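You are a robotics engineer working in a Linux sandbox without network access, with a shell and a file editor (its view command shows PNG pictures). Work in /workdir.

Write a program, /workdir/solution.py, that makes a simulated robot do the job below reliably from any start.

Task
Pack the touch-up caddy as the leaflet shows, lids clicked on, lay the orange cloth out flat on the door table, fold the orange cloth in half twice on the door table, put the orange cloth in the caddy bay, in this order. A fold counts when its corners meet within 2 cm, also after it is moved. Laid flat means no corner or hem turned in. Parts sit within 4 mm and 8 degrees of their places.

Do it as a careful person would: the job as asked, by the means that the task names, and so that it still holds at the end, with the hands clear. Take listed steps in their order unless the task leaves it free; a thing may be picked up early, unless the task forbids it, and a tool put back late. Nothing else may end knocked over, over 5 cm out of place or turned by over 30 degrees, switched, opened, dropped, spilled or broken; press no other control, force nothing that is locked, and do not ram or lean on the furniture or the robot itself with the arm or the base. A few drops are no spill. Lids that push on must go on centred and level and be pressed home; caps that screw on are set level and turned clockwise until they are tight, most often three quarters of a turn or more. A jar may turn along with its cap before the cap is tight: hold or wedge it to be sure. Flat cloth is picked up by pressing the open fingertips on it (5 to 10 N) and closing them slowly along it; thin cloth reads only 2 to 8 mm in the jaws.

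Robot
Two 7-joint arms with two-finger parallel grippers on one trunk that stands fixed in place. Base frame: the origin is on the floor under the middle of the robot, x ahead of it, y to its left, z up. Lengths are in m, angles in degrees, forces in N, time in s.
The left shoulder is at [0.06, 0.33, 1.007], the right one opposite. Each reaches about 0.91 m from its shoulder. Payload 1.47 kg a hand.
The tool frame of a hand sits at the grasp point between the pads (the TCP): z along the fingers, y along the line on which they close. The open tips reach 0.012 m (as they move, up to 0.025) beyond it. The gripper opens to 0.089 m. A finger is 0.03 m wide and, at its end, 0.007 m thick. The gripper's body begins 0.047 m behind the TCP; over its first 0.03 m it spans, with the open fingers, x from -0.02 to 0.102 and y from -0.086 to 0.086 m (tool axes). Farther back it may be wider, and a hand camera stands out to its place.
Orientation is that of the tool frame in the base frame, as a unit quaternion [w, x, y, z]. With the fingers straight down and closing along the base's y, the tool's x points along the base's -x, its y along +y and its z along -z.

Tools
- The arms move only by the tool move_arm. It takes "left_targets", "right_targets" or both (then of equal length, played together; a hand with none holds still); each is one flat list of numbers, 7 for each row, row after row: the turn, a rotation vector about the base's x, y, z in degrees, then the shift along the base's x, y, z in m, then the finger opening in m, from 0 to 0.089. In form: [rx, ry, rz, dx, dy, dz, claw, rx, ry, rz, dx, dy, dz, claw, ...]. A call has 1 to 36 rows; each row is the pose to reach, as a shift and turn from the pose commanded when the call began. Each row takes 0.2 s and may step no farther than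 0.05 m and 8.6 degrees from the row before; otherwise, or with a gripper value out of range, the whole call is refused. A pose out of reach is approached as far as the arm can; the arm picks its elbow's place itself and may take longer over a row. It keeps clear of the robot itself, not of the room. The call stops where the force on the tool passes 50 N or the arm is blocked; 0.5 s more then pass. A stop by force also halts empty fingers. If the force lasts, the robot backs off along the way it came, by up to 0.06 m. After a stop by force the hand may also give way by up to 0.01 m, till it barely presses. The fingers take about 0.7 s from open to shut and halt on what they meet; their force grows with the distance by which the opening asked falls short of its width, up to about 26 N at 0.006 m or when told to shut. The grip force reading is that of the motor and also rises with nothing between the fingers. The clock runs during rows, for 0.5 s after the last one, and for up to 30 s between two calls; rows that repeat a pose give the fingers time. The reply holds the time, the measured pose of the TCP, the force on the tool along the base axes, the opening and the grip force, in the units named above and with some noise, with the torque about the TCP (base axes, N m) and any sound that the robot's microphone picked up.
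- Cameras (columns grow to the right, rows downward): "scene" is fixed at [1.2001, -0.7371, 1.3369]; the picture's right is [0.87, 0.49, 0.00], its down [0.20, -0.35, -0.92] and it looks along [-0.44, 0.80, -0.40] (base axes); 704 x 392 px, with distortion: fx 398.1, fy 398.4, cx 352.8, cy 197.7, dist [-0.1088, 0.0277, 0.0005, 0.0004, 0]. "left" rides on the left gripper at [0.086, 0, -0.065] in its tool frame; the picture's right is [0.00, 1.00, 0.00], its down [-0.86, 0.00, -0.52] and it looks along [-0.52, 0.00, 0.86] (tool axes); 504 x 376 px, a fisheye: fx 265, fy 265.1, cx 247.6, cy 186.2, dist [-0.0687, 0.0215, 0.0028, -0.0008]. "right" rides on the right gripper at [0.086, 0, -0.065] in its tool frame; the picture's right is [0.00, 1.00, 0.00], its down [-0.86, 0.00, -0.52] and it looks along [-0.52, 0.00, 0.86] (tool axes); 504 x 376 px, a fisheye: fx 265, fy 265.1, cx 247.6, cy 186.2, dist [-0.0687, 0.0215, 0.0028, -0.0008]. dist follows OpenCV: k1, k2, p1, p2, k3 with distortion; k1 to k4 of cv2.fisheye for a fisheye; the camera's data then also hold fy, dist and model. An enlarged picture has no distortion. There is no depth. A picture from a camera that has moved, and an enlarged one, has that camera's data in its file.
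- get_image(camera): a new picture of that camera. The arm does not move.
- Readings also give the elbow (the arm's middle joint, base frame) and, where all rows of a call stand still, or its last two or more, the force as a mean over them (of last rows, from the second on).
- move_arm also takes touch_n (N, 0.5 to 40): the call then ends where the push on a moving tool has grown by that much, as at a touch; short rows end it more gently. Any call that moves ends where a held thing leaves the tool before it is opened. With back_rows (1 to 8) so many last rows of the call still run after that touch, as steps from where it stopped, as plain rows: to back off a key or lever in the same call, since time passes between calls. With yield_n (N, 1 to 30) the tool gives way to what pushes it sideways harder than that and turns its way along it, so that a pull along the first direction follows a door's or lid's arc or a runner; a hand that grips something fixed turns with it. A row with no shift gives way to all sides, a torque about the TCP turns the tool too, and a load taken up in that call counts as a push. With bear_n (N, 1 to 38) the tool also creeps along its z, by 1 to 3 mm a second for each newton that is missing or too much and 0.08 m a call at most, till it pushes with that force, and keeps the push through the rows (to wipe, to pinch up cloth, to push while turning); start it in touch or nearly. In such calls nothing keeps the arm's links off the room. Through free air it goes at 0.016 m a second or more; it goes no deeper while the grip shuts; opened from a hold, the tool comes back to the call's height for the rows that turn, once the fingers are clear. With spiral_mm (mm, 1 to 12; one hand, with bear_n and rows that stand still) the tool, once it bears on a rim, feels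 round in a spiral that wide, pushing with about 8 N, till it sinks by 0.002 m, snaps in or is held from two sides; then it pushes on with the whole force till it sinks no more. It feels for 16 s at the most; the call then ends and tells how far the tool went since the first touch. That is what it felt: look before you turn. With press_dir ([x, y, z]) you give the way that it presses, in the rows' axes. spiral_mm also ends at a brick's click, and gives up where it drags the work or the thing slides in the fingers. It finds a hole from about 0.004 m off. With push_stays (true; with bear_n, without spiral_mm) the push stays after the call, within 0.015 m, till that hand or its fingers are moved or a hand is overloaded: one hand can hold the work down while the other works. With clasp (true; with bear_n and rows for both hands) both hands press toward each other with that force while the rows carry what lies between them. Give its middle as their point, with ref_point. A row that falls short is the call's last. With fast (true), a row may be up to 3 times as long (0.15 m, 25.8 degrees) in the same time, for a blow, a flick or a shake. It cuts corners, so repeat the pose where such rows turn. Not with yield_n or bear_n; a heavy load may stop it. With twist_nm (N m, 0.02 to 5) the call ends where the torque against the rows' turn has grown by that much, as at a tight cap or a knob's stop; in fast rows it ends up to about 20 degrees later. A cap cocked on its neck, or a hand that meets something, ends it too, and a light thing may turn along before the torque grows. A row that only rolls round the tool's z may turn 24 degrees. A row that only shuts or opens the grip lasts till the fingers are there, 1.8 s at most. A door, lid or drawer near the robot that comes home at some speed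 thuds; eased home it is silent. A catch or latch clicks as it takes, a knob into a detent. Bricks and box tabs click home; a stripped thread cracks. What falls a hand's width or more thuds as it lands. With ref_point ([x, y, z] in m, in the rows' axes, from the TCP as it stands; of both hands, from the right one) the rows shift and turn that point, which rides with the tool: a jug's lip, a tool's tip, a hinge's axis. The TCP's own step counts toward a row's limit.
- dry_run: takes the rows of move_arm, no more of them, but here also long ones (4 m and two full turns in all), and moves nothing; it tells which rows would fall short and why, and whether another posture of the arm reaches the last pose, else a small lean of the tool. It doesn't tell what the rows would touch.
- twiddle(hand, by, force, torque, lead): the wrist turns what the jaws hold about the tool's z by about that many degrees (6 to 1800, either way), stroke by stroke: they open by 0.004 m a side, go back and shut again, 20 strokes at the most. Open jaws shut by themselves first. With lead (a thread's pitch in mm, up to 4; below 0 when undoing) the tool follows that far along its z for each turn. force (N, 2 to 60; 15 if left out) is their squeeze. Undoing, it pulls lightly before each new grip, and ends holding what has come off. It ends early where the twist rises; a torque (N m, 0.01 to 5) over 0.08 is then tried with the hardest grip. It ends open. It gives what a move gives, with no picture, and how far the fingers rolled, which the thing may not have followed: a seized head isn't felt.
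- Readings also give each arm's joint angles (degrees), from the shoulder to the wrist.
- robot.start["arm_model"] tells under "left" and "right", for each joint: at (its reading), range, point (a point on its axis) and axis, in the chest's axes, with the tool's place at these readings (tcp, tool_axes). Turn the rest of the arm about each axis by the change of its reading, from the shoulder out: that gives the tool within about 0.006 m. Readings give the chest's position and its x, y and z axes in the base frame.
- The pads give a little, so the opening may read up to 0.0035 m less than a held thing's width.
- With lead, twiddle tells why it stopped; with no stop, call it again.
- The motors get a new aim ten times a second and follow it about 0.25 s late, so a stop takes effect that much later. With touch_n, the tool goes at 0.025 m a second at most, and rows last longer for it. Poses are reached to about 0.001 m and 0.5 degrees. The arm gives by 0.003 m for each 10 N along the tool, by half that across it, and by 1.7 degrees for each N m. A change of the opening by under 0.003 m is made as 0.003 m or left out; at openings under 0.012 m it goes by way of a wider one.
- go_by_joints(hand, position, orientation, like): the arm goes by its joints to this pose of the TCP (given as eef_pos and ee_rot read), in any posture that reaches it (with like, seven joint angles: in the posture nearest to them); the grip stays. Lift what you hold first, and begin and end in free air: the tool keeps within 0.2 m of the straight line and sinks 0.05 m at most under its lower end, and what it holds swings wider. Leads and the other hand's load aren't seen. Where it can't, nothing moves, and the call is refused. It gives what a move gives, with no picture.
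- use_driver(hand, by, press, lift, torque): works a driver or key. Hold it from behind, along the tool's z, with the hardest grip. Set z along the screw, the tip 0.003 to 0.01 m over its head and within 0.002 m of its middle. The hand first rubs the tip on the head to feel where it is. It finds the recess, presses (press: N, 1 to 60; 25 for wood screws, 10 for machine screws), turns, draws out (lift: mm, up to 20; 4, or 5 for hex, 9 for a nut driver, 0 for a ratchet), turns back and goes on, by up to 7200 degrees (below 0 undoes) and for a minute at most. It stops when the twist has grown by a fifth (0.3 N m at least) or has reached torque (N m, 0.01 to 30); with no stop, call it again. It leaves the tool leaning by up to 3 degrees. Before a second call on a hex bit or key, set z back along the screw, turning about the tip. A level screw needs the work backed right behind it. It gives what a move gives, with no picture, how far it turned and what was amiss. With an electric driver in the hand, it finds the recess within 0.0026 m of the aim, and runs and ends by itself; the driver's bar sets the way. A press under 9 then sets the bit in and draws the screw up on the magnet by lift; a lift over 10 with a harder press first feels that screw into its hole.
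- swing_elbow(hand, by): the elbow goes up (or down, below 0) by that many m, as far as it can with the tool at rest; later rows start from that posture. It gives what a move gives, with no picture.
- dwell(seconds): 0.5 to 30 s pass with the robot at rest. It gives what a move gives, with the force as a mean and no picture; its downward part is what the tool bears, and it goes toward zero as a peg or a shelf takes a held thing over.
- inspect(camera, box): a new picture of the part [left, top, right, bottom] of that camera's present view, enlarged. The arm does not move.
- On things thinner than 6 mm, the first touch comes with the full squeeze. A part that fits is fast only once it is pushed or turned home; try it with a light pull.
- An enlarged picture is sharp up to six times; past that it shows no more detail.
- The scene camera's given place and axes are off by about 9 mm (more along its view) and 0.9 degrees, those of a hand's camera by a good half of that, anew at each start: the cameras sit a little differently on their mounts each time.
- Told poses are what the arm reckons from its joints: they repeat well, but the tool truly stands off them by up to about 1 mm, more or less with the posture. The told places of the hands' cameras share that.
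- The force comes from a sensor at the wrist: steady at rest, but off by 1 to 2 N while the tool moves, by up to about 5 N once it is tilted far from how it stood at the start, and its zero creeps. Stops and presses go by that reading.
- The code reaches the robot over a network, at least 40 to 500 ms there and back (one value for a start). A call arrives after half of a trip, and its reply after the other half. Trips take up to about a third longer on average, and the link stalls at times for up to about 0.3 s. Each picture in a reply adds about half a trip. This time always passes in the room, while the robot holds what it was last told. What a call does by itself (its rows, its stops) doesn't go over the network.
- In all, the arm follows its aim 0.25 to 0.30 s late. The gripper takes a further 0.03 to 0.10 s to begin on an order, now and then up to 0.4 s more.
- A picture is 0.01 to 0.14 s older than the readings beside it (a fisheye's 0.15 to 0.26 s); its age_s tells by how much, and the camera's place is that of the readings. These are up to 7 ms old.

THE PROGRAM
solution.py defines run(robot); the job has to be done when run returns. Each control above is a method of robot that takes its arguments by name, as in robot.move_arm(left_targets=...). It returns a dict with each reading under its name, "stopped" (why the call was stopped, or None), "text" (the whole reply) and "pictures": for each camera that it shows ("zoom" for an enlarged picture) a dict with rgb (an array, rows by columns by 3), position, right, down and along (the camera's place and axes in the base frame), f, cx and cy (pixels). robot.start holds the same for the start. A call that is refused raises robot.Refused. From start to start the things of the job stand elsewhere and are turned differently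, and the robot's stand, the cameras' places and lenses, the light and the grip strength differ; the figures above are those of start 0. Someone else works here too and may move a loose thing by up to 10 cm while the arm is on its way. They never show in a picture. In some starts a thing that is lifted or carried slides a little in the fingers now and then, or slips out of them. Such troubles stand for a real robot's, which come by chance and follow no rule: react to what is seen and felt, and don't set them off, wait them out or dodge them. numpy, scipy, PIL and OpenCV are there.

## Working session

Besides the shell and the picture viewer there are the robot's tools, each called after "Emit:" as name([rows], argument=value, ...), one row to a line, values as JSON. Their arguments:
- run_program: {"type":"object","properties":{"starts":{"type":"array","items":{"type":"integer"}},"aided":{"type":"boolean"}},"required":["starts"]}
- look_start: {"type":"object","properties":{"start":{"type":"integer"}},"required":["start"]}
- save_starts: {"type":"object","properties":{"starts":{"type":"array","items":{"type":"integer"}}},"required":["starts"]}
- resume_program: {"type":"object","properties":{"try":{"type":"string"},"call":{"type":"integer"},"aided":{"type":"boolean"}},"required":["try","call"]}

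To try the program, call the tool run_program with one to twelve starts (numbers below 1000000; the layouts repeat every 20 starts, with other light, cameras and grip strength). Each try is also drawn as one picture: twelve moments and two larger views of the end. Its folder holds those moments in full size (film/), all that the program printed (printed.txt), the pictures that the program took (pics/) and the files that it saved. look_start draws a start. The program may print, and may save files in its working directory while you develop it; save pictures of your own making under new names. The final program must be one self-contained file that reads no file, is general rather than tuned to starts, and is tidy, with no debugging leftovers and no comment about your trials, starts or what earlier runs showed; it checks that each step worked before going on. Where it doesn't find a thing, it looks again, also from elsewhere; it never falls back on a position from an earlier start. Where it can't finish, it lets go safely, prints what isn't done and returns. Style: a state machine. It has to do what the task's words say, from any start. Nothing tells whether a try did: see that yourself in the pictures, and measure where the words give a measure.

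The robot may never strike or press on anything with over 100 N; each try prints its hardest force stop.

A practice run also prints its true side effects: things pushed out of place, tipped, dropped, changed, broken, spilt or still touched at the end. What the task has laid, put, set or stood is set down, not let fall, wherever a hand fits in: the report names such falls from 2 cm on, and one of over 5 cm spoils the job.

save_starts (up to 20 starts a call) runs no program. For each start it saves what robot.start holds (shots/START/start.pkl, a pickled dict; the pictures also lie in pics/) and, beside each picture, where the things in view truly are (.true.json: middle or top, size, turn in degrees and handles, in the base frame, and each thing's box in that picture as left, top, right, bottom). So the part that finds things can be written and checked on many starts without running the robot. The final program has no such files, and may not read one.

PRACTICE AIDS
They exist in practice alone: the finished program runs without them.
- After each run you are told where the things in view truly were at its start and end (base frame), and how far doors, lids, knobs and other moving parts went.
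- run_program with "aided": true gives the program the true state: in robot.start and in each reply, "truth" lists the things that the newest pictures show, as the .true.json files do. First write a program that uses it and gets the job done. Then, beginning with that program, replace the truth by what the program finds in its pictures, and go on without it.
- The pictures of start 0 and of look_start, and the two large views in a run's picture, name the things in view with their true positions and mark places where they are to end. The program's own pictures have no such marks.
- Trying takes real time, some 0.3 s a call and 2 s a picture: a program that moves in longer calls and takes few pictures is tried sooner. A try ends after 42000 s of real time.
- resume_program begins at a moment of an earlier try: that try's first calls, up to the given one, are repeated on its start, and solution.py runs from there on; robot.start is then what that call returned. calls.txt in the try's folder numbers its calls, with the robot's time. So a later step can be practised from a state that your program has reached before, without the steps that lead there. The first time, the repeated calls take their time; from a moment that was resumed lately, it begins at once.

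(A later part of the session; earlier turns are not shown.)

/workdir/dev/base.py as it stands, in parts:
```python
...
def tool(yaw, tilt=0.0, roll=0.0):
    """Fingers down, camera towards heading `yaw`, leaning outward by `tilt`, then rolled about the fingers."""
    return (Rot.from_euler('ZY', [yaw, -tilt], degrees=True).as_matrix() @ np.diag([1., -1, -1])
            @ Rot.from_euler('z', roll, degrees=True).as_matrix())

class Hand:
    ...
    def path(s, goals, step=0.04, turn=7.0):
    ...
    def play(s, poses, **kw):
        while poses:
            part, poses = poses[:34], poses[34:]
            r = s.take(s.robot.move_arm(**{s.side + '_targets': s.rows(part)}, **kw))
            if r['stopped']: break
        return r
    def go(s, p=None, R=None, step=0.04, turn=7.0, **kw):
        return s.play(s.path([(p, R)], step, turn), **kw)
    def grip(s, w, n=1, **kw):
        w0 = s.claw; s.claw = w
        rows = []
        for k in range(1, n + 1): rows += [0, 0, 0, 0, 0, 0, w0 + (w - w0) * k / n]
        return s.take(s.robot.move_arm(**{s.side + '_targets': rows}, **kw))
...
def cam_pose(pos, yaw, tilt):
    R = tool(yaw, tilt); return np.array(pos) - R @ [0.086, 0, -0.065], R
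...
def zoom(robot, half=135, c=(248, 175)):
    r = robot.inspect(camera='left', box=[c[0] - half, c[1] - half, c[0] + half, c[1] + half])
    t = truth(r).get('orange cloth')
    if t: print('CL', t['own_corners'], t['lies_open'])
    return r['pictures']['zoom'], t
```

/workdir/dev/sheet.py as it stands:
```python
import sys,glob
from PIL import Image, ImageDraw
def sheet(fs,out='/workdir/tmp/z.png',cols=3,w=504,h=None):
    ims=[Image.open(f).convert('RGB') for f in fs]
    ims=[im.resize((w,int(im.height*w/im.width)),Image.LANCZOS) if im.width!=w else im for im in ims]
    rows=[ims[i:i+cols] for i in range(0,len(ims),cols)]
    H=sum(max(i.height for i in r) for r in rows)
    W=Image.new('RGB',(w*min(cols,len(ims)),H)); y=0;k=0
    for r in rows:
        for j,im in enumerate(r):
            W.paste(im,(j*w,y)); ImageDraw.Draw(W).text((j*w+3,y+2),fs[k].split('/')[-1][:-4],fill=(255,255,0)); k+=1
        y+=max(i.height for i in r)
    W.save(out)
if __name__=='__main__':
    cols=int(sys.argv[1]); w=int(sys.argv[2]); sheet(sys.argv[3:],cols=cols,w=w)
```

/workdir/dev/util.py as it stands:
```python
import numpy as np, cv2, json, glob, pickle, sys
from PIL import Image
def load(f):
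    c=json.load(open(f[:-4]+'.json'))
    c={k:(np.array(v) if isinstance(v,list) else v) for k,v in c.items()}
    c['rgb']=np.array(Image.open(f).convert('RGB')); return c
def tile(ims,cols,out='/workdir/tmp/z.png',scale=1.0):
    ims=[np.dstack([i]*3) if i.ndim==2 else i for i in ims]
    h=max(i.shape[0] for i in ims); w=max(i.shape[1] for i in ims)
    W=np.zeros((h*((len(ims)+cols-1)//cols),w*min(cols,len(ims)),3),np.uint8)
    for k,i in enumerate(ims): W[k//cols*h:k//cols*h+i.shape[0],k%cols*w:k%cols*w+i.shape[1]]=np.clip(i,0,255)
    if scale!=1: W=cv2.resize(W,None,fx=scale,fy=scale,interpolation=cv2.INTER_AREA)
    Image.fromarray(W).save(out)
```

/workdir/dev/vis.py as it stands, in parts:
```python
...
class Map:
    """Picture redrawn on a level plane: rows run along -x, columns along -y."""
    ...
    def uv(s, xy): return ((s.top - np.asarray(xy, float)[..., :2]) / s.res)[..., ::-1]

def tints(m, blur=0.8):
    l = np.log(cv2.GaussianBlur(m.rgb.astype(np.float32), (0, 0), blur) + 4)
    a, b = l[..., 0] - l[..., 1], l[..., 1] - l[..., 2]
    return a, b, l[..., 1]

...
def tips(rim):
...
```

Emit:
run_program(starts=[0,3,4,10,13,14,17,19], aided=true)

```text
start 0: the program ran to its end; ended at 32 s after 13 calls; force stops 0; side effects: none; picture: runs/008_start0/film.png
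truly, at the start (base frame, m): white touch-up jar middle [0.47, 0.748, 0.906], turned 90.0 degrees; white wax stick middle [0.59, 0.68, 0.892], turned 90.0 degrees; sage touch-up jar middle [0.47, 0.612, 0.906], turned 90.0 degrees; sage wax stick middle [0.59, 0.748, 0.892], turned 90.0 degrees; walnut touch-up jar middle [0.47, 0.68, 0.906], turned 90.0 degrees; walnut wax stick middle [0.59, 0.612, 0.892], turned 90.0 degrees; stain marker middle [0.5, 0.646, 0.921], turned 90.0 degrees; jar lid middle [0.53, 0.612, 0.891], turned 90.0 degrees; jar lid middle [0.53, 0.68, 0.891], turned 90.0 degrees; jar lid middle [0.53, 0.748, 0.891], turned 90.0 degrees; orange cloth middle [0.712, 0.401, 0.9], its own corners [[0.725, 0.371, 0.881], [0.796, 0.436, 0.882], [0.734, 0.47, 0.916], [0.613, 0.295, 0.881]], 27% lying open; door table top [0.7, 0.5, 0.88], turned 90.0 degrees; caddy bay top [0.531, 0.68, 0.885], turned 90.0 degrees; leaflet middle [0.491, 0.071, 1.013], turned 90.0 degrees
truly, at the end (base frame, m): white touch-up jar middle [0.47, 0.748, 0.906], turned 90.0 degrees; white wax stick middle [0.59, 0.68, 0.892], turned 90.0 degrees; sage touch-up jar middle [0.47, 0.612, 0.906], turned 90.0 degrees; sage wax stick middle [0.59, 0.748, 0.892], turned 90.0 degrees; walnut touch-up jar middle [0.47, 0.68, 0.906], turned 90.0 degrees; walnut wax stick middle [0.59, 0.612, 0.892], turned 90.0 degrees; stain marker middle [0.5, 0.646, 0.921], turned 90.0 degrees; jar lid middle [0.53, 0.612, 0.891], turned 90.0 degrees; jar lid middle [0.53, 0.68, 0.891], turned 90.0 degrees; jar lid middle [0.53, 0.748, 0.891], turned 90.0 degrees; orange cloth middle [0.711, 0.4, 0.9], its own corners [[0.725, 0.371, 0.881], [0.796, 0.436, 0.882], [0.734, 0.47, 0.915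], [0.599, 0.288, 0.881]], 29% lying open; door table top [0.7, 0.5, 0.88], turned 90.0 degrees; caddy bay top [0.531, 0.68, 0.885], turned 90.0 degrees; leaflet middle [0.491, 0.071, 1.013], turned 90.0 degrees; touch-up caddy middle [0.57, 0.68, 0.892], turned 90.0 degrees
CL [[0.725, 0.371, 0.881], [0.796, 0.436, 0.882], [0.734, 0.47, 0.916], [0.613, 0.295, 0.881]] 0.27
[-0.00203929  0.00113597] 78.5761341729611 99.52555203258248 106.80881579382579
pinch dz 0.0011 dt 2.5 w 0.0000
CL [[0.725, 0.371, 0.881], [0.796, 0.436, 0.882], [0.734, 0.47, 0.915], [0.599, 0.288, 0.881]] 0.29

start 3: the program ran to its end; ended at 25 s after 13 calls; force stops 0; side effects: none; picture: runs/008_start3/film.png
truly, at the start (base frame, m): white touch-up jar middle [0.47, 0.748, 0.906], turned 90.0 degrees; white wax stick middle [0.59, 0.68, 0.892], turned 90.0 degrees; sage touch-up jar middle [0.47, 0.612, 0.906], turned 90.0 degrees; sage wax stick middle [0.59, 0.748, 0.892], turned 90.0 degrees; walnut touch-up jar middle [0.47, 0.68, 0.906], turned 90.0 degrees; walnut wax stick middle [0.59, 0.612, 0.892], turned 90.0 degrees; stain marker middle [0.5, 0.646, 0.921], turned 90.0 degrees; jar lid middle [0.53, 0.612, 0.891], turned 90.0 degrees; jar lid middle [0.53, 0.68, 0.891], turned 90.0 degrees; jar lid middle [0.53, 0.748, 0.891], turned 90.0 degrees; orange cloth middle [0.733, 0.427, 0.899], its own corners [[0.759, 0.375, 0.881], [0.823, 0.455, 0.882], [0.754, 0.511, 0.887], [0.638, 0.309, 0.881]], 32% lying open; door table top [0.7, 0.5, 0.88], turned 90.0 degrees; caddy bay top [0.53, 0.68, 0.885], turned 90.0 degrees; leaflet middle [0.47, 0.07, 1.013], turned 90.0 degrees; teal t-shirt middle [0.556, -0.252, 0.918], its own corners (two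 of the hem, then the upper outer ends) [[0.637, -0.264, 0.882], [0.548, -0.279, 0.881], [0.537, -0.152, 0.881], [0.61, -0.327, 0.882]], the middle of its top edge [0.468, -0.192, 0.882], 16% lying open
truly, at the end (base frame, m): white touch-up jar middle [0.47, 0.748, 0.906], turned 90.0 degrees; white wax stick middle [0.59, 0.68, 0.892], turned 90.0 degrees; sage touch-up jar middle [0.47, 0.612, 0.906], turned 90.0 degrees; sage wax stick middle [0.59, 0.748, 0.892], turned 90.0 degrees; walnut touch-up jar middle [0.47, 0.68, 0.906], turned 90.0 degrees; walnut wax stick middle [0.59, 0.612, 0.892], turned 90.0 degrees; stain marker middle [0.5, 0.646, 0.921], turned 90.0 degrees; jar lid middle [0.53, 0.612, 0.891], turned 90.0 degrees; jar lid middle [0.53, 0.68, 0.891], turned 90.0 degrees; jar lid middle [0.53, 0.748, 0.891], turned 90.0 degrees; orange cloth middle [0.782, 0.39, 0.887], its own corners [[0.702, 0.314, 0.893], [0.65, 0.413, 0.881], [0.689, 0.39, 0.881], [0.936, 0.433, 0.9]], 46% lying open; door table top [0.7, 0.5, 0.88], turned 90.0 degrees; caddy bay top [0.53, 0.68, 0.885], turned 90.0 degrees; leaflet middle [0.47, 0.07, 1.013], turned 90.0 degrees; teal t-shirt middle [0.556, -0.252, 0.918], its own corners (two of the hem, then the upper outer ends) [[0.637, -0.264, 0.882], [0.548, -0.279, 0.881], [0.537, -0.152, 0.881], [0.61, -0.327, 0.882]], the middle of its top edge [0.468, -0.192, 0.882], 16% lying open; touch-up caddy middle [0.57, 0.68, 0.892], turned 90.0 degrees
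CL [[0.759, 0.375, 0.881], [0.823, 0.455, 0.882], [0.754, 0.511, 0.887], [0.638, 0.309, 0.881]] 0.32
[-0.00099766 -0.00314249] 69.42103029272157 101.24771598980394 113.22511806906084
pinch dz 0.0002 dt 2.2 w 0.0007
CL [[0.702, 0.314, 0.893], [0.65, 0.413, 0.881], [0.689, 0.39, 0.881], [0.936, 0.433, 0.9]] 0.46

start 4: the program ran to its end; ended at 35 s after 13 calls; force stops 0; side effects: none; picture: runs/008_start4/film.png
truly, at the start (base frame, m): white touch-up jar middle [0.47, 0.748, 0.906], turned 90.0 degrees; white wax stick middle [0.59, 0.68, 0.892], turned 90.0 degrees; sage touch-up jar middle [0.47, 0.612, 0.906], turned 90.0 degrees; sage wax stick middle [0.613, 0.806, 0.887], turned -2.0 degrees; walnut touch-up jar middle [0.47, 0.68, 0.906], turned 90.0 degrees; walnut wax stick middle [0.59, 0.612, 0.892], turned 90.0 degrees; stain marker middle [0.5, 0.646, 0.921], turned 90.0 degrees; jar lid middle [0.53, 0.612, 0.891], turned 90.0 degrees; jar lid middle [0.53, 0.68, 0.891], turned 90.0 degrees; jar lid middle [0.53, 0.748, 0.891], turned 90.0 degrees; orange cloth middle [0.735, 0.378, 0.9], its own corners [[0.754, 0.342, 0.881], [0.822, 0.417, 0.881], [0.772, 0.451, 0.926], [0.63, 0.272, 0.881]], 28% lying open; door table top [0.7, 0.5, 0.88], turned 90.0 degrees; caddy bay top [0.53, 0.68, 0.885], turned 90.0 degrees; leaflet middle [0.508, 0.084, 1.013], turned 92.0 degrees; teal t-shirt middle [0.556, -0.252, 0.918], its own corners (two of the hem, then the upper outer ends) [[0.637, -0.264, 0.882], [0.548, -0.279, 0.881], [0.537, -0.152, 0.881], [0.61, -0.327, 0.882]], the middle of its top edge [0.468, -0.192, 0.882], 16% lying open
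truly, at the end (base frame, m): white touch-up jar middle [0.47, 0.748, 0.906], turned 90.0 degrees; white wax stick middle [0.59, 0.68, 0.892], turned 90.0 degrees; sage touch-up jar middle [0.47, 0.612, 0.906], turned 90.0 degrees; sage wax stick middle [0.613, 0.806, 0.887], turned -2.0 degrees; walnut touch-up jar middle [0.47, 0.68, 0.906], turned 90.0 degrees; walnut wax stick middle [0.59, 0.612, 0.892], turned 90.0 degrees; stain marker middle [0.5, 0.646, 0.921], turned 90.0 degrees; jar lid middle [0.53, 0.612, 0.891], turned 90.0 degrees; jar lid middle [0.53, 0.68, 0.891], turned 90.0 degrees; jar lid middle [0.53, 0.748, 0.891], turned 90.0 degrees; orange cloth middle [0.734, 0.376, 0.9], its own corners [[0.754, 0.342, 0.881], [0.822, 0.417, 0.881], [0.769, 0.454, 0.924], [0.629, 0.26, 0.884]], 29% lying open; door table top [0.7, 0.5, 0.88], turned 90.0 degrees; caddy bay top [0.53, 0.68, 0.885], turned 90.0 degrees; leaflet middle [0.508, 0.084, 1.013], turned 92.0 degrees; touch-up caddy middle [0.57, 0.68, 0.892], turned 90.0 degrees; teal t-shirt middle [0.556, -0.252, 0.918], its own corners (two of the hem, then the upper outer ends) [[0.637, -0.264, 0.882], [0.548, -0.279, 0.881], [0.537, -0.152, 0.881], [0.61, -0.327, 0.882]], the middle of its top edge [0.468, -0.192, 0.882], 16% lying open
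CL [[0.754, 0.342, 0.881], [0.822, 0.417, 0.881], [0.772, 0.451, 0.926], [0.63, 0.272, 0.881]] 0.28
[-0.0058289   0.00031326] 69.92215306812915 104.05820099393155 120.49818877655453
pinch dz 0.0011 dt 7.0 w 0.0000
CL [[0.754, 0.342, 0.881], [0.822, 0.417, 0.881], [0.769, 0.454, 0.924], [0.629, 0.26, 0.884]] 0.29

start 10: the program ran to its end; ended at 32 s after 13 calls; force stops 0; side effects: none; picture: runs/008_start10/film.png
truly, at the start (base frame, m): white touch-up jar middle [0.47, 0.748, 0.906], turned 90.0 degrees; white wax stick middle [0.59, 0.68, 0.892], turned 90.0 degrees; sage touch-up jar middle [0.47, 0.612, 0.906], turned 90.0 degrees; sage wax stick middle [0.614, 0.751, 0.892], turned 78.0 degrees; walnut touch-up jar middle [0.47, 0.68, 0.906], turned 90.0 degrees; walnut wax stick middle [0.59, 0.612, 0.892], turned 90.0 degrees; stain marker middle [0.5, 0.646, 0.921], turned 90.0 degrees; jar lid middle [0.53, 0.612, 0.891], turned 90.0 degrees; jar lid middle [0.53, 0.68, 0.891], turned 90.0 degrees; jar lid middle [0.53, 0.748, 0.891], turned 90.0 degrees; orange cloth middle [0.749, 0.396, 0.901], its own corners [[0.771, 0.347, 0.881], [0.839, 0.422, 0.883], [0.782, 0.465, 0.916], [0.658, 0.288, 0.881]], 28% lying open; door table top [0.7, 0.5, 0.88], turned 90.0 degrees; caddy bay top [0.53, 0.68, 0.885], turned 90.0 degrees; leaflet middle [0.485, 0.072, 1.013], turned 89.0 degrees; teal t-shirt middle [0.556, -0.252, 0.918], its own corners (two of the hem, then the upper outer ends) [[0.637, -0.264, 0.882], [0.548, -0.279, 0.881], [0.537, -0.152, 0.881], [0.61, -0.327, 0.882]], the middle of its top edge [0.468, -0.192, 0.882], 16% lying open
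truly, at the end (base frame, m): white touch-up jar middle [0.47, 0.748, 0.906], turned 90.0 degrees; white wax stick middle [0.59, 0.68, 0.892], turned 90.0 degrees; sage touch-up jar middle [0.47, 0.612, 0.906], turned 90.0 degrees; sage wax stick middle [0.614, 0.751, 0.892], turned 78.0 degrees; walnut touch-up jar middle [0.47, 0.68, 0.906], turned 90.0 degrees; walnut wax stick middle [0.59, 0.612, 0.892], turned 90.0 degrees; stain marker middle [0.5, 0.646, 0.921], turned 90.0 degrees; jar lid middle [0.53, 0.612, 0.891], turned 90.0 degrees; jar lid middle [0.53, 0.68, 0.891], turned 90.0 degrees; jar lid middle [0.53, 0.748, 0.891], turned 90.0 degrees; orange cloth middle [0.749, 0.395, 0.9], its own corners [[0.771, 0.347, 0.881], [0.839, 0.422, 0.883], [0.774, 0.474, 0.903], [0.656, 0.28, 0.881]], 29% lying open; door table top [0.7, 0.5, 0.88], turned 90.0 degrees; caddy bay top [0.53, 0.68, 0.885], turned 90.0 degrees; leaflet middle [0.485, 0.072, 1.013], turned 89.0 degrees; teal t-shirt middle [0.556, -0.252, 0.918], its own corners (two of the hem, then the upper outer ends) [[0.637, -0.264, 0.882], [0.548, -0.279, 0.881], [0.537, -0.152, 0.881], [0.61, -0.327, 0.882]], the middle of its top edge [0.468, -0.192, 0.882], 16% lying open; touch-up caddy middle [0.57, 0.68, 0.892], turned 90.0 degrees
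CL [[0.771, 0.347, 0.881], [0.839, 0.422, 0.883], [0.782, 0.465, 0.916], [0.658, 0.288, 0.881]] 0.28
[0.00483908 0.00811547] 76.34493680222923 103.48350334258986 122.14649513204904
pinch dz 0.0007 dt 2.8 w 0.0000
CL [[0.771, 0.347, 0.881], [0.839, 0.422, 0.883], [0.774, 0.474, 0.903], [0.656, 0.28, 0.881]] 0.29

start 13: the program ran to its end; ended at 35 s after 13 calls; force stops 0; side effects: none; picture: runs/008_start13/film.png
truly, at the start (base frame, m): white touch-up jar middle [0.47, 0.748, 0.906], turned 90.0 degrees; white wax stick middle [0.59, 0.68, 0.892], turned 90.0 degrees; sage touch-up jar middle [0.47, 0.612, 0.906], turned 90.0 degrees; sage wax stick middle [0.59, 0.748, 0.892], turned 90.0 degrees; walnut touch-up jar middle [0.47, 0.68, 0.906], turned 90.0 degrees; walnut wax stick middle [0.59, 0.612, 0.892], turned 90.0 degrees; stain marker middle [0.5, 0.646, 0.921], turned 90.0 degrees; jar lid middle [0.53, 0.612, 0.891], turned 90.0 degrees; jar lid middle [0.53, 0.68, 0.891], turned 90.0 degrees; jar lid middle [0.53, 0.748, 0.891], turned 90.0 degrees; orange cloth middle [0.705, 0.364, 0.902], its own corners [[0.716, 0.343, 0.881], [0.762, 0.437, 0.905], [0.717, 0.443, 0.922], [0.633, 0.257, 0.881]], 28% lying open; door table top [0.7, 0.5, 0.88], turned 90.0 degrees; caddy bay top [0.53, 0.68, 0.885], turned 90.0 degrees; leaflet middle [0.485, 0.074, 1.013], turned 91.0 degrees; teal t-shirt middle [0.556, -0.252, 0.918], its own corners (two of the hem, then the upper outer ends) [[0.637, -0.264, 0.882], [0.548, -0.279, 0.881], [0.537, -0.152, 0.881], [0.61, -0.327, 0.882]], the middle of its top edge [0.468, -0.192, 0.882], 16% lying open; touch-up caddy middle [0.57, 0.68, 0.892], turned 90.0 degrees
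truly, at the end (base frame, m): white touch-up jar middle [0.47, 0.748, 0.906], turned 90.0 degrees; white wax stick middle [0.59, 0.68, 0.892], turned 90.0 degrees; sage touch-up jar middle [0.47, 0.612, 0.906], turned 90.0 degrees; sage wax stick middle [0.59, 0.748, 0.892], turned 90.0 degrees; walnut touch-up jar middle [0.47, 0.68, 0.906], turned 90.0 degrees; walnut wax stick middle [0.59, 0.612, 0.892], turned 90.0 degrees; stain marker middle [0.5, 0.646, 0.921], turned 90.0 degrees; jar lid middle [0.53, 0.612, 0.891], turned 90.0 degrees; jar lid middle [0.53, 0.68, 0.891], turned 90.0 degrees; jar lid middle [0.53, 0.748, 0.891], turned 90.0 degrees; orange cloth middle [0.704, 0.363, 0.9], its own corners [[0.715, 0.343, 0.881], [0.761, 0.437, 0.905], [0.717, 0.445, 0.915], [0.627, 0.245, 0.881]], 30% lying open; door table top [0.7, 0.5, 0.88], turned 90.0 degrees; caddy bay top [0.53, 0.68, 0.885], turned 90.0 degrees; leaflet middle [0.485, 0.074, 1.013], turned 91.0 degrees; teal t-shirt middle [0.556, -0.252, 0.918], its own corners (two of the hem, then the upper outer ends) [[0.637, -0.264, 0.882], [0.548, -0.279, 0.881], [0.537, -0.152, 0.881], [0.61, -0.327, 0.882]], the middle of its top edge [0.468, -0.192, 0.882], 16% lying open; touch-up caddy middle [0.57, 0.68, 0.892], turned 90.0 degrees
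CL [[0.716, 0.343, 0.881], [0.762, 0.437, 0.905], [0.717, 0.443, 0.922], [0.633, 0.257, 0.881]] 0.28
[-0.0061488   0.00914992] 94.68226625070442 100.34419280686839 112.3565575286596
pinch dz 0.0010 dt 2.6 w 0.0000
CL [[0.715, 0.343, 0.881], [0.761, 0.437, 0.905], [0.717, 0.445, 0.915], [0.627, 0.245, 0.881]] 0.3

start 14: the program ran to its end; ended at 27 s after 13 calls; force stops 0; side effects: none; picture: runs/008_start14/film.png
truly, at the start (base frame, m): white touch-up jar middle [0.47, 0.748, 0.906], turned 90.0 degrees; white wax stick middle [0.59, 0.68, 0.892], turned 90.0 degrees; sage touch-up jar middle [0.47, 0.612, 0.906], turned 90.0 degrees; sage wax stick middle [0.632, 0.823, 0.887], turned 90.0 degrees; walnut touch-up jar middle [0.47, 0.68, 0.906], turned 90.0 degrees; walnut wax stick middle [0.59, 0.612, 0.892], turned 90.0 degrees; stain marker middle [0.5, 0.646, 0.921], turned 90.0 degrees; jar lid middle [0.53, 0.612, 0.891], turned 90.0 degrees; jar lid middle [0.53, 0.68, 0.891], turned 90.0 degrees; jar lid middle [0.53, 0.748, 0.891], turned 90.0 degrees; orange cloth middle [0.73, 0.419, 0.897], its own corners [[0.741, 0.366, 0.881], [0.813, 0.434, 0.883], [0.73, 0.514, 0.881], [0.665, 0.291, 0.881]], 32% lying open; door table top [0.7, 0.5, 0.88], turned 90.0 degrees; caddy bay top [0.53, 0.68, 0.885], turned 90.0 degrees; leaflet middle [0.547, 0.077, 1.013], turned 93.0 degrees; teal t-shirt middle [0.556, -0.252, 0.918], its own corners (two of the hem, then the upper outer ends) [[0.637, -0.264, 0.882], [0.548, -0.279, 0.881], [0.537, -0.152, 0.881], [0.61, -0.328, 0.882]], the middle of its top edge [0.468, -0.192, 0.882], 16% lying open
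truly, at the end (base frame, m): white touch-up jar middle [0.47, 0.748, 0.906], turned 90.0 degrees; white wax stick middle [0.59, 0.68, 0.892], turned 90.0 degrees; sage touch-up jar middle [0.47, 0.612, 0.906], turned 90.0 degrees; sage wax stick middle [0.632, 0.823, 0.887], turned 90.0 degrees; walnut touch-up jar middle [0.47, 0.68, 0.906], turned 90.0 degrees; walnut wax stick middle [0.59, 0.612, 0.892], turned 90.0 degrees; stain marker middle [0.5, 0.646, 0.921], turned 90.0 degrees; jar lid middle [0.53, 0.612, 0.891], turned 90.0 degrees; jar lid middle [0.53, 0.68, 0.891], turned 90.0 degrees; jar lid middle [0.53, 0.748, 0.891], turned 90.0 degrees; orange cloth middle [0.675, 0.41, 0.896], its own corners [[0.713, 0.364, 0.881], [0.808, 0.42, 0.903], [0.565, 0.479, 0.881], [0.514, 0.346, 0.881]], 36% lying open; door table top [0.7, 0.5, 0.88], turned 90.0 degrees; caddy bay top [0.53, 0.68, 0.885], turned 90.0 degrees; leaflet middle [0.547, 0.077, 1.013], turned 93.0 degrees; teal t-shirt middle [0.556, -0.252, 0.918], its own corners (two of the hem, then the upper outer ends) [[0.637, -0.264, 0.882], [0.548, -0.279, 0.881], [0.537, -0.152, 0.881], [0.61, -0.328, 0.882]], the middle of its top edge [0.468, -0.192, 0.882], 16% lying open; touch-up caddy middle [0.57, 0.68, 0.892], turned 90.0 degrees
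CL [[0.741, 0.366, 0.881], [0.813, 0.434, 0.883], [0.73, 0.514, 0.881], [0.665, 0.291, 0.881]] 0.32
[0.00579961 0.0043792 ] 77.98149566058812 100.80350213153903 112.9131769881944
pinch dz 0.0015 dt 2.3 w 0.0013
CL [[0.713, 0.364, 0.881], [0.808, 0.42, 0.903], [0.565, 0.479, 0.881], [0.514, 0.346, 0.881]] 0.36

start 17: the program ran to its end; ended at 37 s after 13 calls; force stops 0; side effects: none; picture: runs/008_start17/film.png
truly, at the start (base frame, m): white touch-up jar middle [0.47, 0.748, 0.906], turned 90.0 degrees; white wax stick middle [0.59, 0.68, 0.892], turned 90.0 degrees; sage touch-up jar middle [0.47, 0.612, 0.906], turned 90.0 degrees; sage wax stick middle [0.638, 0.819, 0.887], turned 172.0 degrees; walnut touch-up jar middle [0.47, 0.68, 0.906], turned 90.0 degrees; walnut wax stick middle [0.59, 0.612, 0.892], turned 90.0 degrees; stain marker middle [0.5, 0.646, 0.921], turned 90.0 degrees; jar lid middle [0.53, 0.612, 0.891], turned 90.0 degrees; jar lid middle [0.53, 0.68, 0.891], turned 90.0 degrees; jar lid middle [0.53, 0.748, 0.891], turned 90.0 degrees; orange cloth middle [0.726, 0.369, 0.9], its own corners [[0.737, 0.349, 0.881], [0.799, 0.414, 0.886], [0.731, 0.457, 0.881], [0.667, 0.252, 0.881]], 29% lying open; door table top [0.7, 0.5, 0.88], turned 90.0 degrees; caddy bay top [0.531, 0.68, 0.885], turned 90.0 degrees; leaflet middle [0.47, 0.07, 1.013], turned 90.0 degrees
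truly, at the end (base frame, m): white touch-up jar middle [0.47, 0.748, 0.906], turned 90.0 degrees; white wax stick middle [0.59, 0.68, 0.892], turned 90.0 degrees; sage touch-up jar middle [0.47, 0.612, 0.906], turned 90.0 degrees; sage wax stick middle [0.638, 0.819, 0.887], turned 172.0 degrees; walnut touch-up jar middle [0.47, 0.68, 0.906], turned 90.0 degrees; walnut wax stick middle [0.59, 0.612, 0.892], turned 90.0 degrees; stain marker middle [0.5, 0.646, 0.921], turned 90.0 degrees; jar lid middle [0.53, 0.612, 0.891], turned 90.0 degrees; jar lid middle [0.53, 0.68, 0.891], turned 90.0 degrees; jar lid middle [0.53, 0.748, 0.891], turned 90.0 degrees; orange cloth middle [0.727, 0.367, 0.898], its own corners [[0.737, 0.348, 0.881], [0.799, 0.414, 0.886], [0.727, 0.459, 0.881], [0.679, 0.246, 0.885]], 31% lying open; door table top [0.7, 0.5, 0.88], turned 90.0 degrees; caddy bay top [0.531, 0.68, 0.885], turned 90.0 degrees; leaflet middle [0.47, 0.07, 1.013], turned 90.0 degrees; touch-up caddy middle [0.57, 0.68, 0.892], turned 90.0 degrees
CL [[0.737, 0.349, 0.881], [0.799, 0.414, 0.886], [0.731, 0.457, 0.881], [0.667, 0.252, 0.881]] 0.29
[0.00013266 0.00410711] 101.46616791981344 97.73477513302458 117.26389697370725
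pinch dz 0.0008 dt 11.5 w 0.0004
CL [[0.737, 0.348, 0.881], [0.799, 0.414, 0.886], [0.727, 0.459, 0.881], [0.679, 0.246, 0.885]] 0.31

start 19: the program ran to its end; ended at 28 s after 13 calls; force stops 0; side effects: none; picture: runs/008_start19/film.png
truly, at the start (base frame, m): white touch-up jar middle [0.47, 0.748, 0.906], turned 90.0 degrees; white wax stick middle [0.59, 0.68, 0.892], turned 90.0 degrees; sage touch-up jar middle [0.47, 0.612, 0.906], turned 90.0 degrees; sage wax stick middle [0.59, 0.748, 0.892], turned 90.0 degrees; walnut touch-up jar middle [0.47, 0.68, 0.906], turned 90.0 degrees; walnut wax stick middle [0.59, 0.612, 0.892], turned 90.0 degrees; stain marker middle [0.5, 0.646, 0.921], turned 90.0 degrees; jar lid middle [0.53, 0.612, 0.891], turned 90.0 degrees; jar lid middle [0.53, 0.68, 0.891], turned 90.0 degrees; jar lid middle [0.53, 0.748, 0.891], turned 90.0 degrees; orange cloth middle [0.726, 0.36, 0.901], its own corners [[0.748, 0.331, 0.881], [0.808, 0.395, 0.882], [0.737, 0.419, 0.932], [0.64, 0.24, 0.884]], 29% lying open; door table top [0.7, 0.5, 0.88], turned 90.0 degrees; caddy bay top [0.53, 0.68, 0.885], turned 90.0 degrees; leaflet middle [0.517, 0.083, 1.013], turned 86.0 degrees; touch-up caddy middle [0.57, 0.68, 0.892], turned 90.0 degrees; teal t-shirt middle [0.556, -0.252, 0.918], its own corners (two of the hem, then the upper outer ends) [[0.637, -0.264, 0.882], [0.548, -0.279, 0.881], [0.537, -0.152, 0.881], [0.61, -0.327, 0.882]], the middle of its top edge [0.468, -0.192, 0.882], 16% lying open
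truly, at the end (base frame, m): white touch-up jar middle [0.47, 0.748, 0.906], turned 90.0 degrees; white wax stick middle [0.59, 0.68, 0.892], turned 90.0 degrees; sage touch-up jar middle [0.47, 0.612, 0.906], turned 90.0 degrees; sage wax stick middle [0.59, 0.748, 0.892], turned 90.0 degrees; walnut touch-up jar middle [0.47, 0.68, 0.906], turned 90.0 degrees; walnut wax stick middle [0.59, 0.612, 0.892], turned 90.0 degrees; stain marker middle [0.5, 0.646, 0.921], turned 90.0 degrees; jar lid middle [0.53, 0.612, 0.891], turned 90.0 degrees; jar lid middle [0.53, 0.68, 0.891], turned 90.0 degrees; jar lid middle [0.53, 0.748, 0.891], turned 90.0 degrees; orange cloth middle [0.726, 0.36, 0.901], its own corners [[0.748, 0.331, 0.881], [0.808, 0.395, 0.882], [0.737, 0.42, 0.932], [0.635, 0.238, 0.884]], 30% lying open; door table top [0.7, 0.5, 0.88], turned 90.0 degrees; caddy bay top [0.53, 0.68, 0.885], turned 90.0 degrees; leaflet middle [0.513, 0.083, 1.013], turned 87.0 degrees; teal t-shirt middle [0.556, -0.252, 0.918], its own corners (two of the hem, then the upper outer ends) [[0.637, -0.264, 0.882], [0.548, -0.279, 0.881], [0.537, -0.152, 0.881], [0.61, -0.327, 0.882]], the middle of its top edge [0.468, -0.192, 0.882], 16% lying open; touch-up caddy middle [0.57, 0.68, 0.892], turned 90.0 degrees
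CL [[0.748, 0.331, 0.881], [0.808, 0.395, 0.882], [0.737, 0.419, 0.932], [0.64, 0.24, 0.884]] 0.29
[-0.00360179 -0.00276688] 75.5973902705408 99.24670223802502 126.80661330595818
pinch dz 0.0043 dt 1.6 w 0.0000
CL [[0.748, 0.331, 0.881], [0.808, 0.395, 0.882], [0.737, 0.42, 0.932], [0.635, 0.238, 0.884]] 0.3
```

```bash
cd /workdir; python3 dev/sheet.py 4 450 $(for d in $(ls -d runs/008*); do ls $d/pics/*zoom.png | tail -1; done)  $(for d in $(ls -d runs/008*); do ls $d/pics/*left.png | tail -1; done); ls -d runs/008*
```

```text
runs/008_start0
runs/008_start10
runs/008_start13
runs/008_start14
runs/008_start17
runs/008_start19
runs/008_start3
runs/008_start4
```

View /workdir/tmp/z.png

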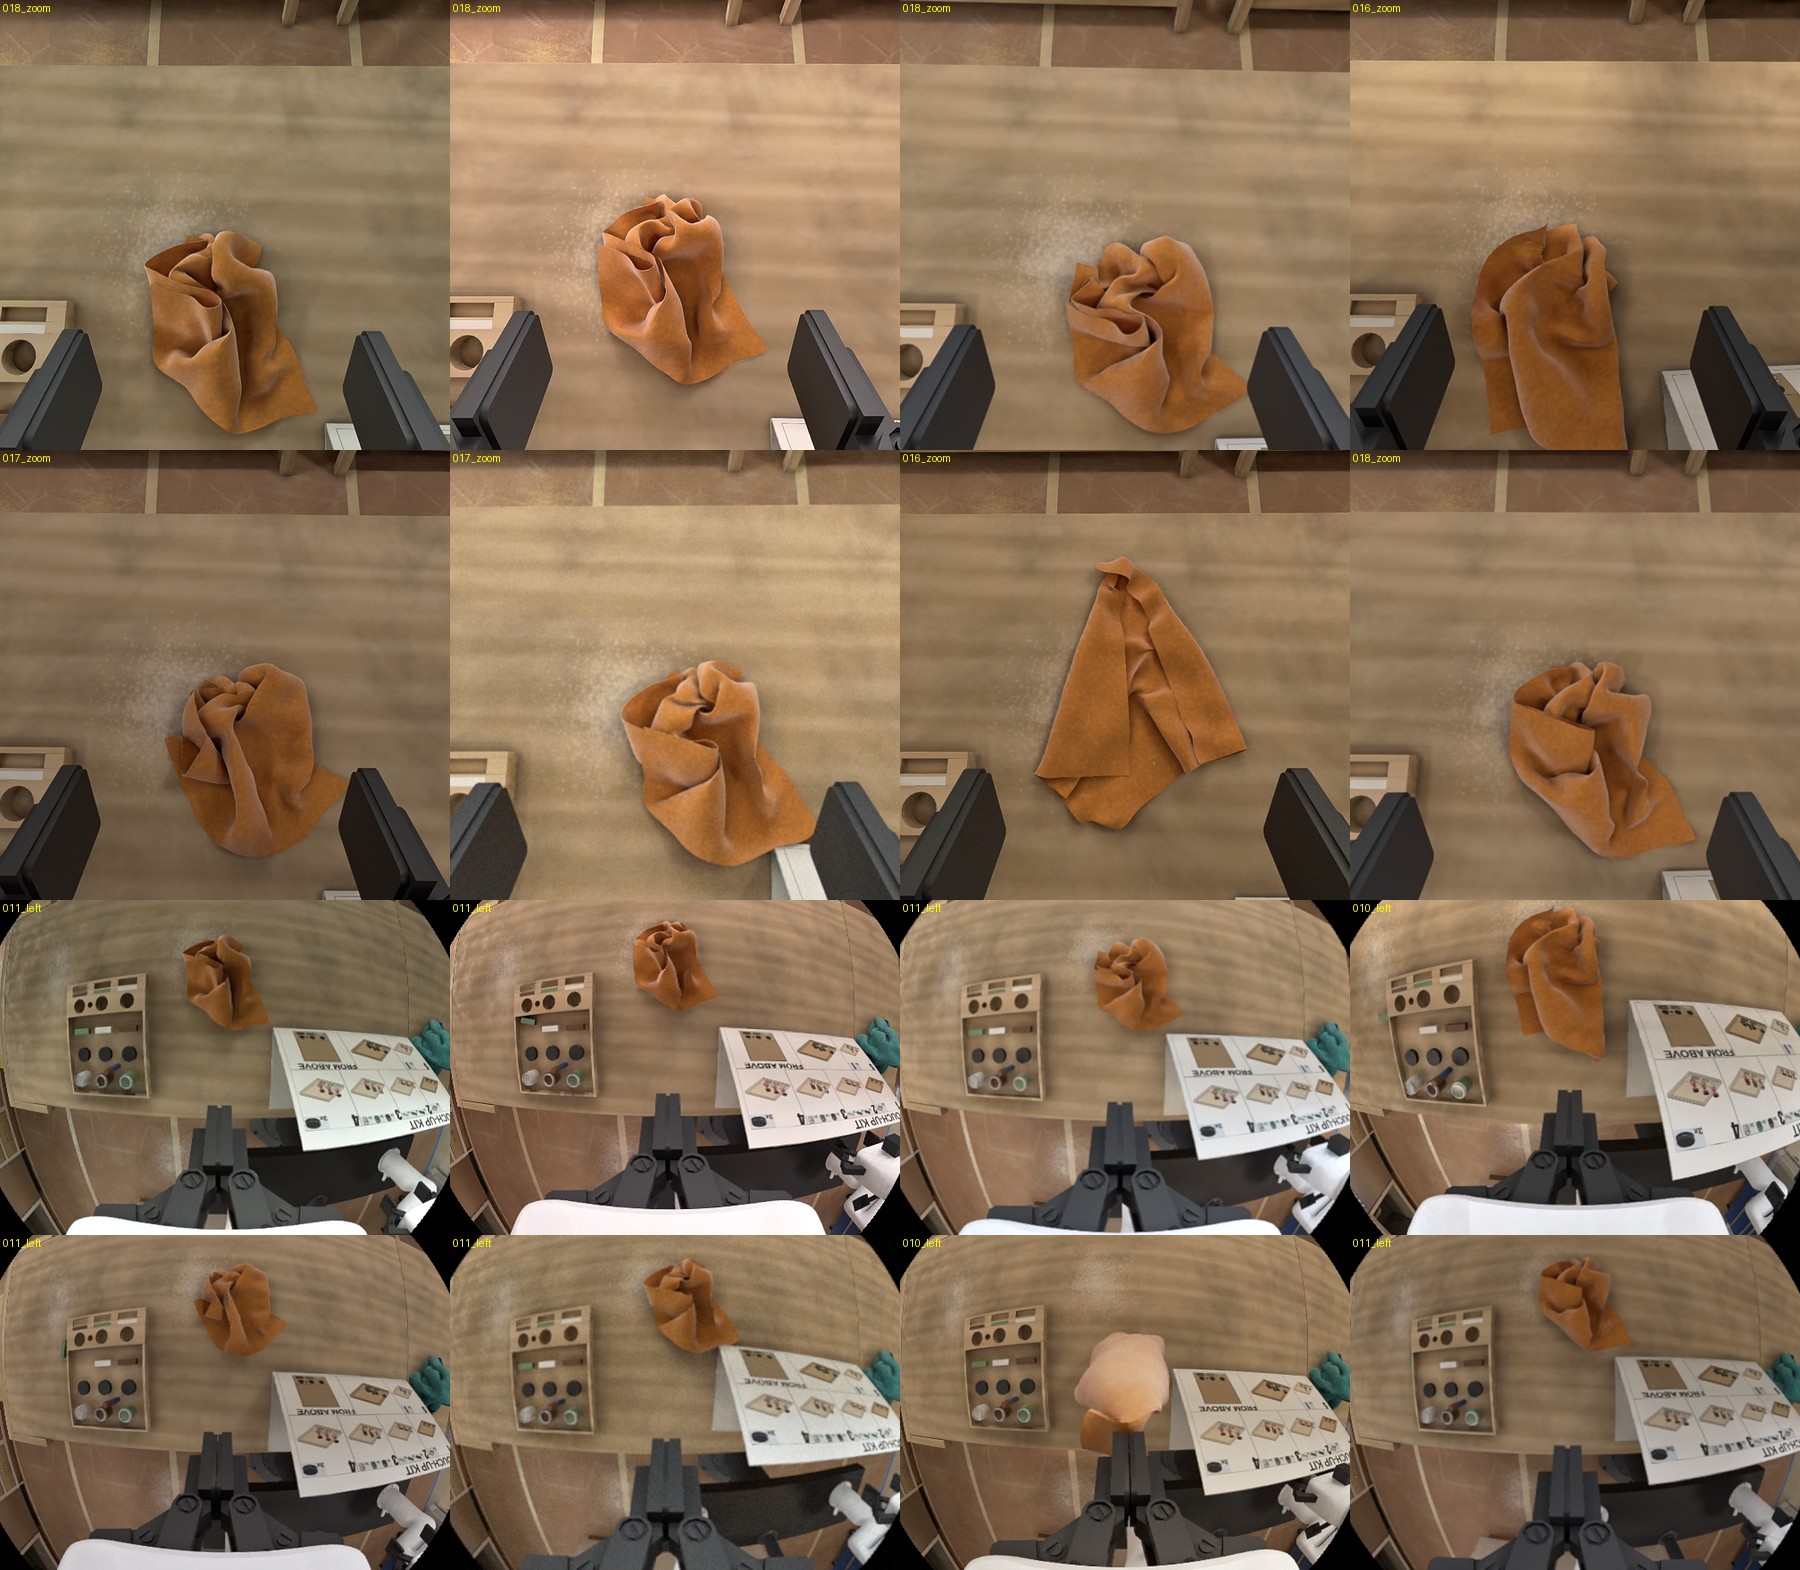

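```bash
cd /workdir
cat > tmp/t1.py <<'EOF'
exec(open('dev/util.py').read()); exec(open('dev/vis.py').read())
c=load(sorted(glob.glob('runs/008_start3/pics/*zoom.png'))[-1]); m=Map(c,(0.78,0.40),0.2,res=0.0006)
im=m.rgb.copy()
for k,p in enumerate([[0.702, 0.314, 0.893], [0.65, 0.413, 0.881], [0.689, 0.39, 0.881], [0.936, 0.433, 0.9]]):
    u=m.uv(p).astype(int); cv2.circle(im,tuple(map(int,u)),4,(0,0,255),1); cv2.putText(im,str(k),tuple(map(int,u+6)),0,0.5,(0,0,255))
a,b,l=tints(m,1.0)
tile([im,(b-0.4)*400],2)
print(m.top)
EOF
python3 tmp/t1.py; cat runs/008_start3/calls.txt; cat runs/008_start17/calls.txt | head -8
```

```text
[0.98 0.6 ]
1 0.8 s move_arm
2 4.5 s go_by_joints
3 4.6 s inspect
4 8.1 s move_arm
5 9.3 s move_arm
6 11.5 s move_arm
7 16.1 s move_arm
8 16.2 s get_image
9 20.0 s move_arm
10 21.2 s move_arm
11 22.4 s move_arm
12 25.1 s move_arm
13 25.2 s inspect
1 0.8 s move_arm
2 4.6 s go_by_joints
3 4.7 s inspect
4 9.1 s move_arm
5 10.3 s move_arm
6 21.8 s move_arm
7 27.4 s move_arm
8 27.6 s get_image
```

View /workdir/tmp/z.png

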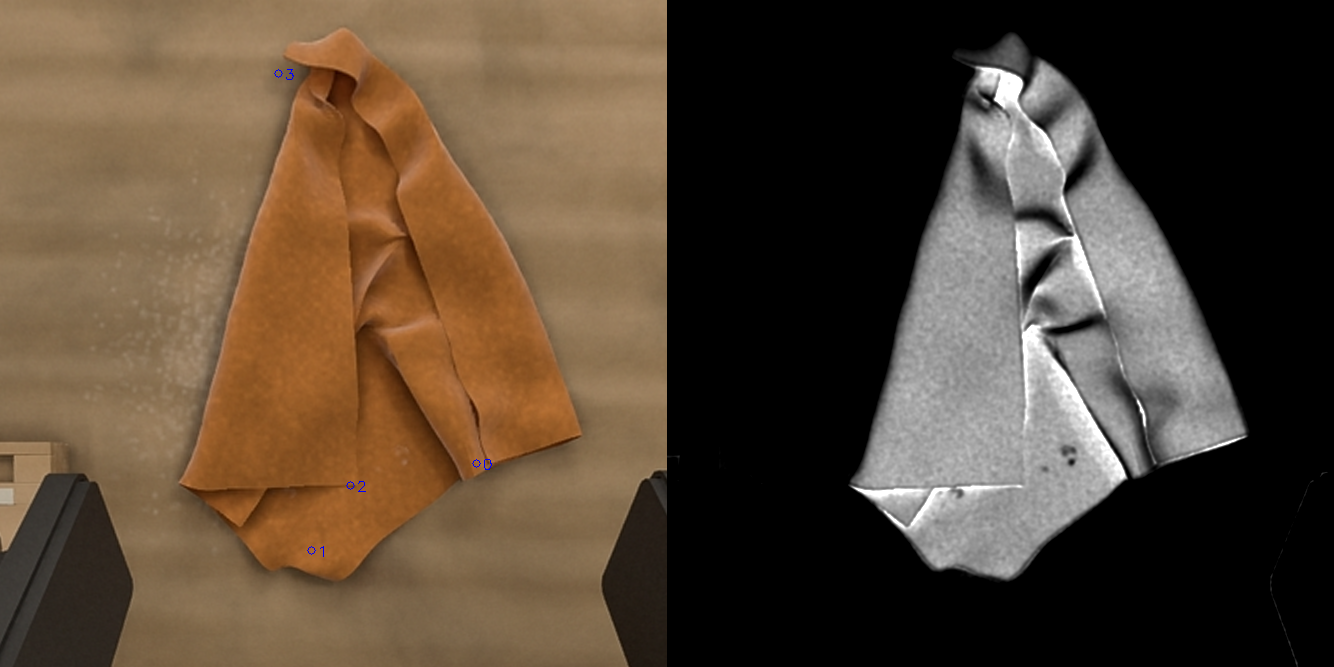

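```bash
cd /workdir; cat >> dev/base.py <<'EOF'
SHOULDER = np.array([0.06, 0.33, 1.007])
def stretch(p, R):
    z = R[:, 2]; d = np.asarray(p) - 0.247 * z - SHOULDER
    e = d - (d @ z) * z
    return np.linalg.norm(d - 0.076 * e / np.linalg.norm(e))
def lean_for(p, yaw, lo=0):
    for t in range(lo, 80):
        if stretch(p, tool(yaw, t)) < 0.628: return t
def tcp_at(g, h, R):
    p = np.array([g[0], g[1], 0.881 + h]) - R[:, 2] * 0.0245
    p[2] += 0.012 * abs(R[2, 0]); return p
def tip_pose(g, h, yaw, lo=0):
    for t in range(lo, 80):
        R = tool(yaw, t); p = tcp_at(g, h, R)
        if stretch(p, R) < 0.628: return p, R
    raise ValueError('unreachable %s %s' % (g, yaw))
def pinch(L, g, yaw, w=0.04, n=8, f=7, pre=0):
    R = tip_pose(g, 0.01, yaw)[1]; p = tcp_at(g, 0, R); L.claw = w
    L.play(L.path([tip_pose(g, 0.06, yaw), (p + [0, 0, 0.005], R)]))
    L.go(p - [0, 0, 0.01], R, step=0.015, touch_n=3); t = L.r['time_s']; z = L.p[2] - p[2]
    if pre: L.grip(w, pre, bear_n=f)
    L.grip(0.0, n, bear_n=f); print('pinch dz %.4f dt %.1f w %.4f' % (z, L.r['time_s'] - t, L.width), L.force)
def carry(L, a, b, yaw0, yaw1, h, n=6, step=0.03):
    a, b = np.array(a), np.array(b); goals = []
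    for k in range(1, n + 1):
        s = (1 - np.cos(np.pi * k / n)) / 2
        goals.append(tip_pose(a + (b - a) * s, 0.005 + h * np.sin(np.pi * k / n), yaw0 + (yaw1 - yaw0) * s))
    L.play(L.path(goals, step)); print('carried w', L.width, L.r['stopped'])
def let_go(L, g, yaw, w=0.03):
    L.grip(w, 2); L.play(L.path([tip_pose(g, 0.06, yaw)]))
def survey(L, y, x=0.72):
    L.claw = 0.089; L.go(*cam_pose([x, y, 1.25], 0, 38), step=0.045, turn=8)
    return zoom(L.robot, 140, (248, 165))
EOF
cat > dev/e5.py <<'EOF'
def run(robot):
    L=Hand(robot)
    a=np.array([0.689,0.39])+[0.016,0.028]; b=[0.76,0.55]
    pinch(L,a,0)
    L.go(L.p+[0,0.005,0.03],step=0.015); robot.get_image(camera='left'); print(L.width)
    carry(L,a+[0,0.01],b,0,0,0.05); let_go(L,b,0)
    survey(L,0.39)
    a=np.array([0.702,0.314])+[0.025,-0.018]; b=[0.765,0.215]
    pinch(L,a,20)
    L.go(L.p+[0,-0.005,0.03],step=0.015); robot.get_image(camera='left'); print(L.width)
    carry(L,a+[0,-0.01],b,20,0,0.04); let_go(L,b,0)
    survey(L,0.39)
EOF
cat dev/base.py dev/vis.py dev/e5.py > solution.py
```

```text
(no output)
```

Emit:
resume_program(try="runs/008_start3", call=13, aided=true)

```text
start 3: the program ran to its end; ended at 60 s after 20 calls; force stops 0; side effects: none; picture: runs/009_start3/film.png
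truly, at the start (base frame, m): white touch-up jar middle [0.47, 0.748, 0.906], turned 90.0 degrees; white wax stick middle [0.59, 0.68, 0.892], turned 90.0 degrees; sage touch-up jar middle [0.47, 0.612, 0.906], turned 90.0 degrees; sage wax stick middle [0.59, 0.748, 0.892], turned 90.0 degrees; walnut touch-up jar middle [0.47, 0.68, 0.906], turned 90.0 degrees; walnut wax stick middle [0.59, 0.612, 0.892], turned 90.0 degrees; stain marker middle [0.5, 0.646, 0.921], turned 90.0 degrees; jar lid middle [0.53, 0.612, 0.891], turned 90.0 degrees; jar lid middle [0.53, 0.68, 0.891], turned 90.0 degrees; jar lid middle [0.53, 0.748, 0.891], turned 90.0 degrees; orange cloth middle [0.733, 0.427, 0.899], its own corners [[0.759, 0.375, 0.881], [0.823, 0.455, 0.882], [0.754, 0.511, 0.887], [0.638, 0.309, 0.881]], 32% lying open; door table top [0.7, 0.5, 0.88], turned 90.0 degrees; caddy bay top [0.53, 0.68, 0.885], turned 90.0 degrees; leaflet middle [0.47, 0.07, 1.013], turned 90.0 degrees; teal t-shirt middle [0.556, -0.252, 0.918], its own corners (two of the hem, then the upper outer ends) [[0.637, -0.264, 0.882], [0.548, -0.279, 0.881], [0.537, -0.152, 0.881], [0.61, -0.327, 0.882]], the middle of its top edge [0.468, -0.192, 0.882], 16% lying open
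truly, at the end (base frame, m): white touch-up jar middle [0.47, 0.748, 0.906], turned 90.0 degrees; white wax stick middle [0.59, 0.68, 0.892], turned 90.0 degrees; sage touch-up jar middle [0.47, 0.612, 0.906], turned 90.0 degrees; sage wax stick middle [0.59, 0.748, 0.892], turned 90.0 degrees; walnut touch-up jar middle [0.47, 0.68, 0.906], turned 90.0 degrees; walnut wax stick middle [0.59, 0.612, 0.892], turned 90.0 degrees; stain marker middle [0.5, 0.646, 0.921], turned 90.0 degrees; jar lid middle [0.53, 0.612, 0.891], turned 90.0 degrees; jar lid middle [0.53, 0.68, 0.891], turned 90.0 degrees; jar lid middle [0.53, 0.748, 0.891], turned 90.0 degrees; orange cloth middle [0.79, 0.348, 0.885], its own corners [[0.743, 0.231, 0.884], [0.653, 0.33, 0.881], [0.718, 0.508, 0.89], [0.935, 0.406, 0.901]], 64% lying open; door table top [0.7, 0.5, 0.88], turned 90.0 degrees; caddy bay top [0.53, 0.68, 0.885], turned 90.0 degrees; leaflet middle [0.47, 0.07, 1.013], turned 90.0 degrees; teal t-shirt middle [0.556, -0.252, 0.918], its own corners (two of the hem, then the upper outer ends) [[0.637, -0.264, 0.882], [0.548, -0.279, 0.881], [0.537, -0.152, 0.881], [0.61, -0.327, 0.882]], the middle of its top edge [0.468, -0.192, 0.882], 16% lying open; touch-up caddy middle [0.57, 0.68, 0.892], turned 90.0 degrees
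pinch dz 0.0006 dt 3.0 w 0.0020 [-0.7  0.8  6.6]
0.002
carried w 0.002 None
CL [[0.702, 0.315, 0.891], [0.661, 0.422, 0.881], [0.742, 0.53, 0.882], [0.933, 0.442, 0.901]] 0.56
pinch dz 0.0000 dt 7.6 w 0.0051 [ 0.9 -0.1  7.1]
0.0024
carried w 0.002 None
CL [[0.743, 0.231, 0.884], [0.653, 0.33, 0.881], [0.718, 0.508, 0.89], [0.935, 0.406, 0.901]] 0.64
```

```bash
cd /workdir; d=$(ls -d runs/* | tail -1); python3 dev/sheet.py 4 450 $(ls $d/pics/*.png | tail -4)
```

```text
(no output)
```

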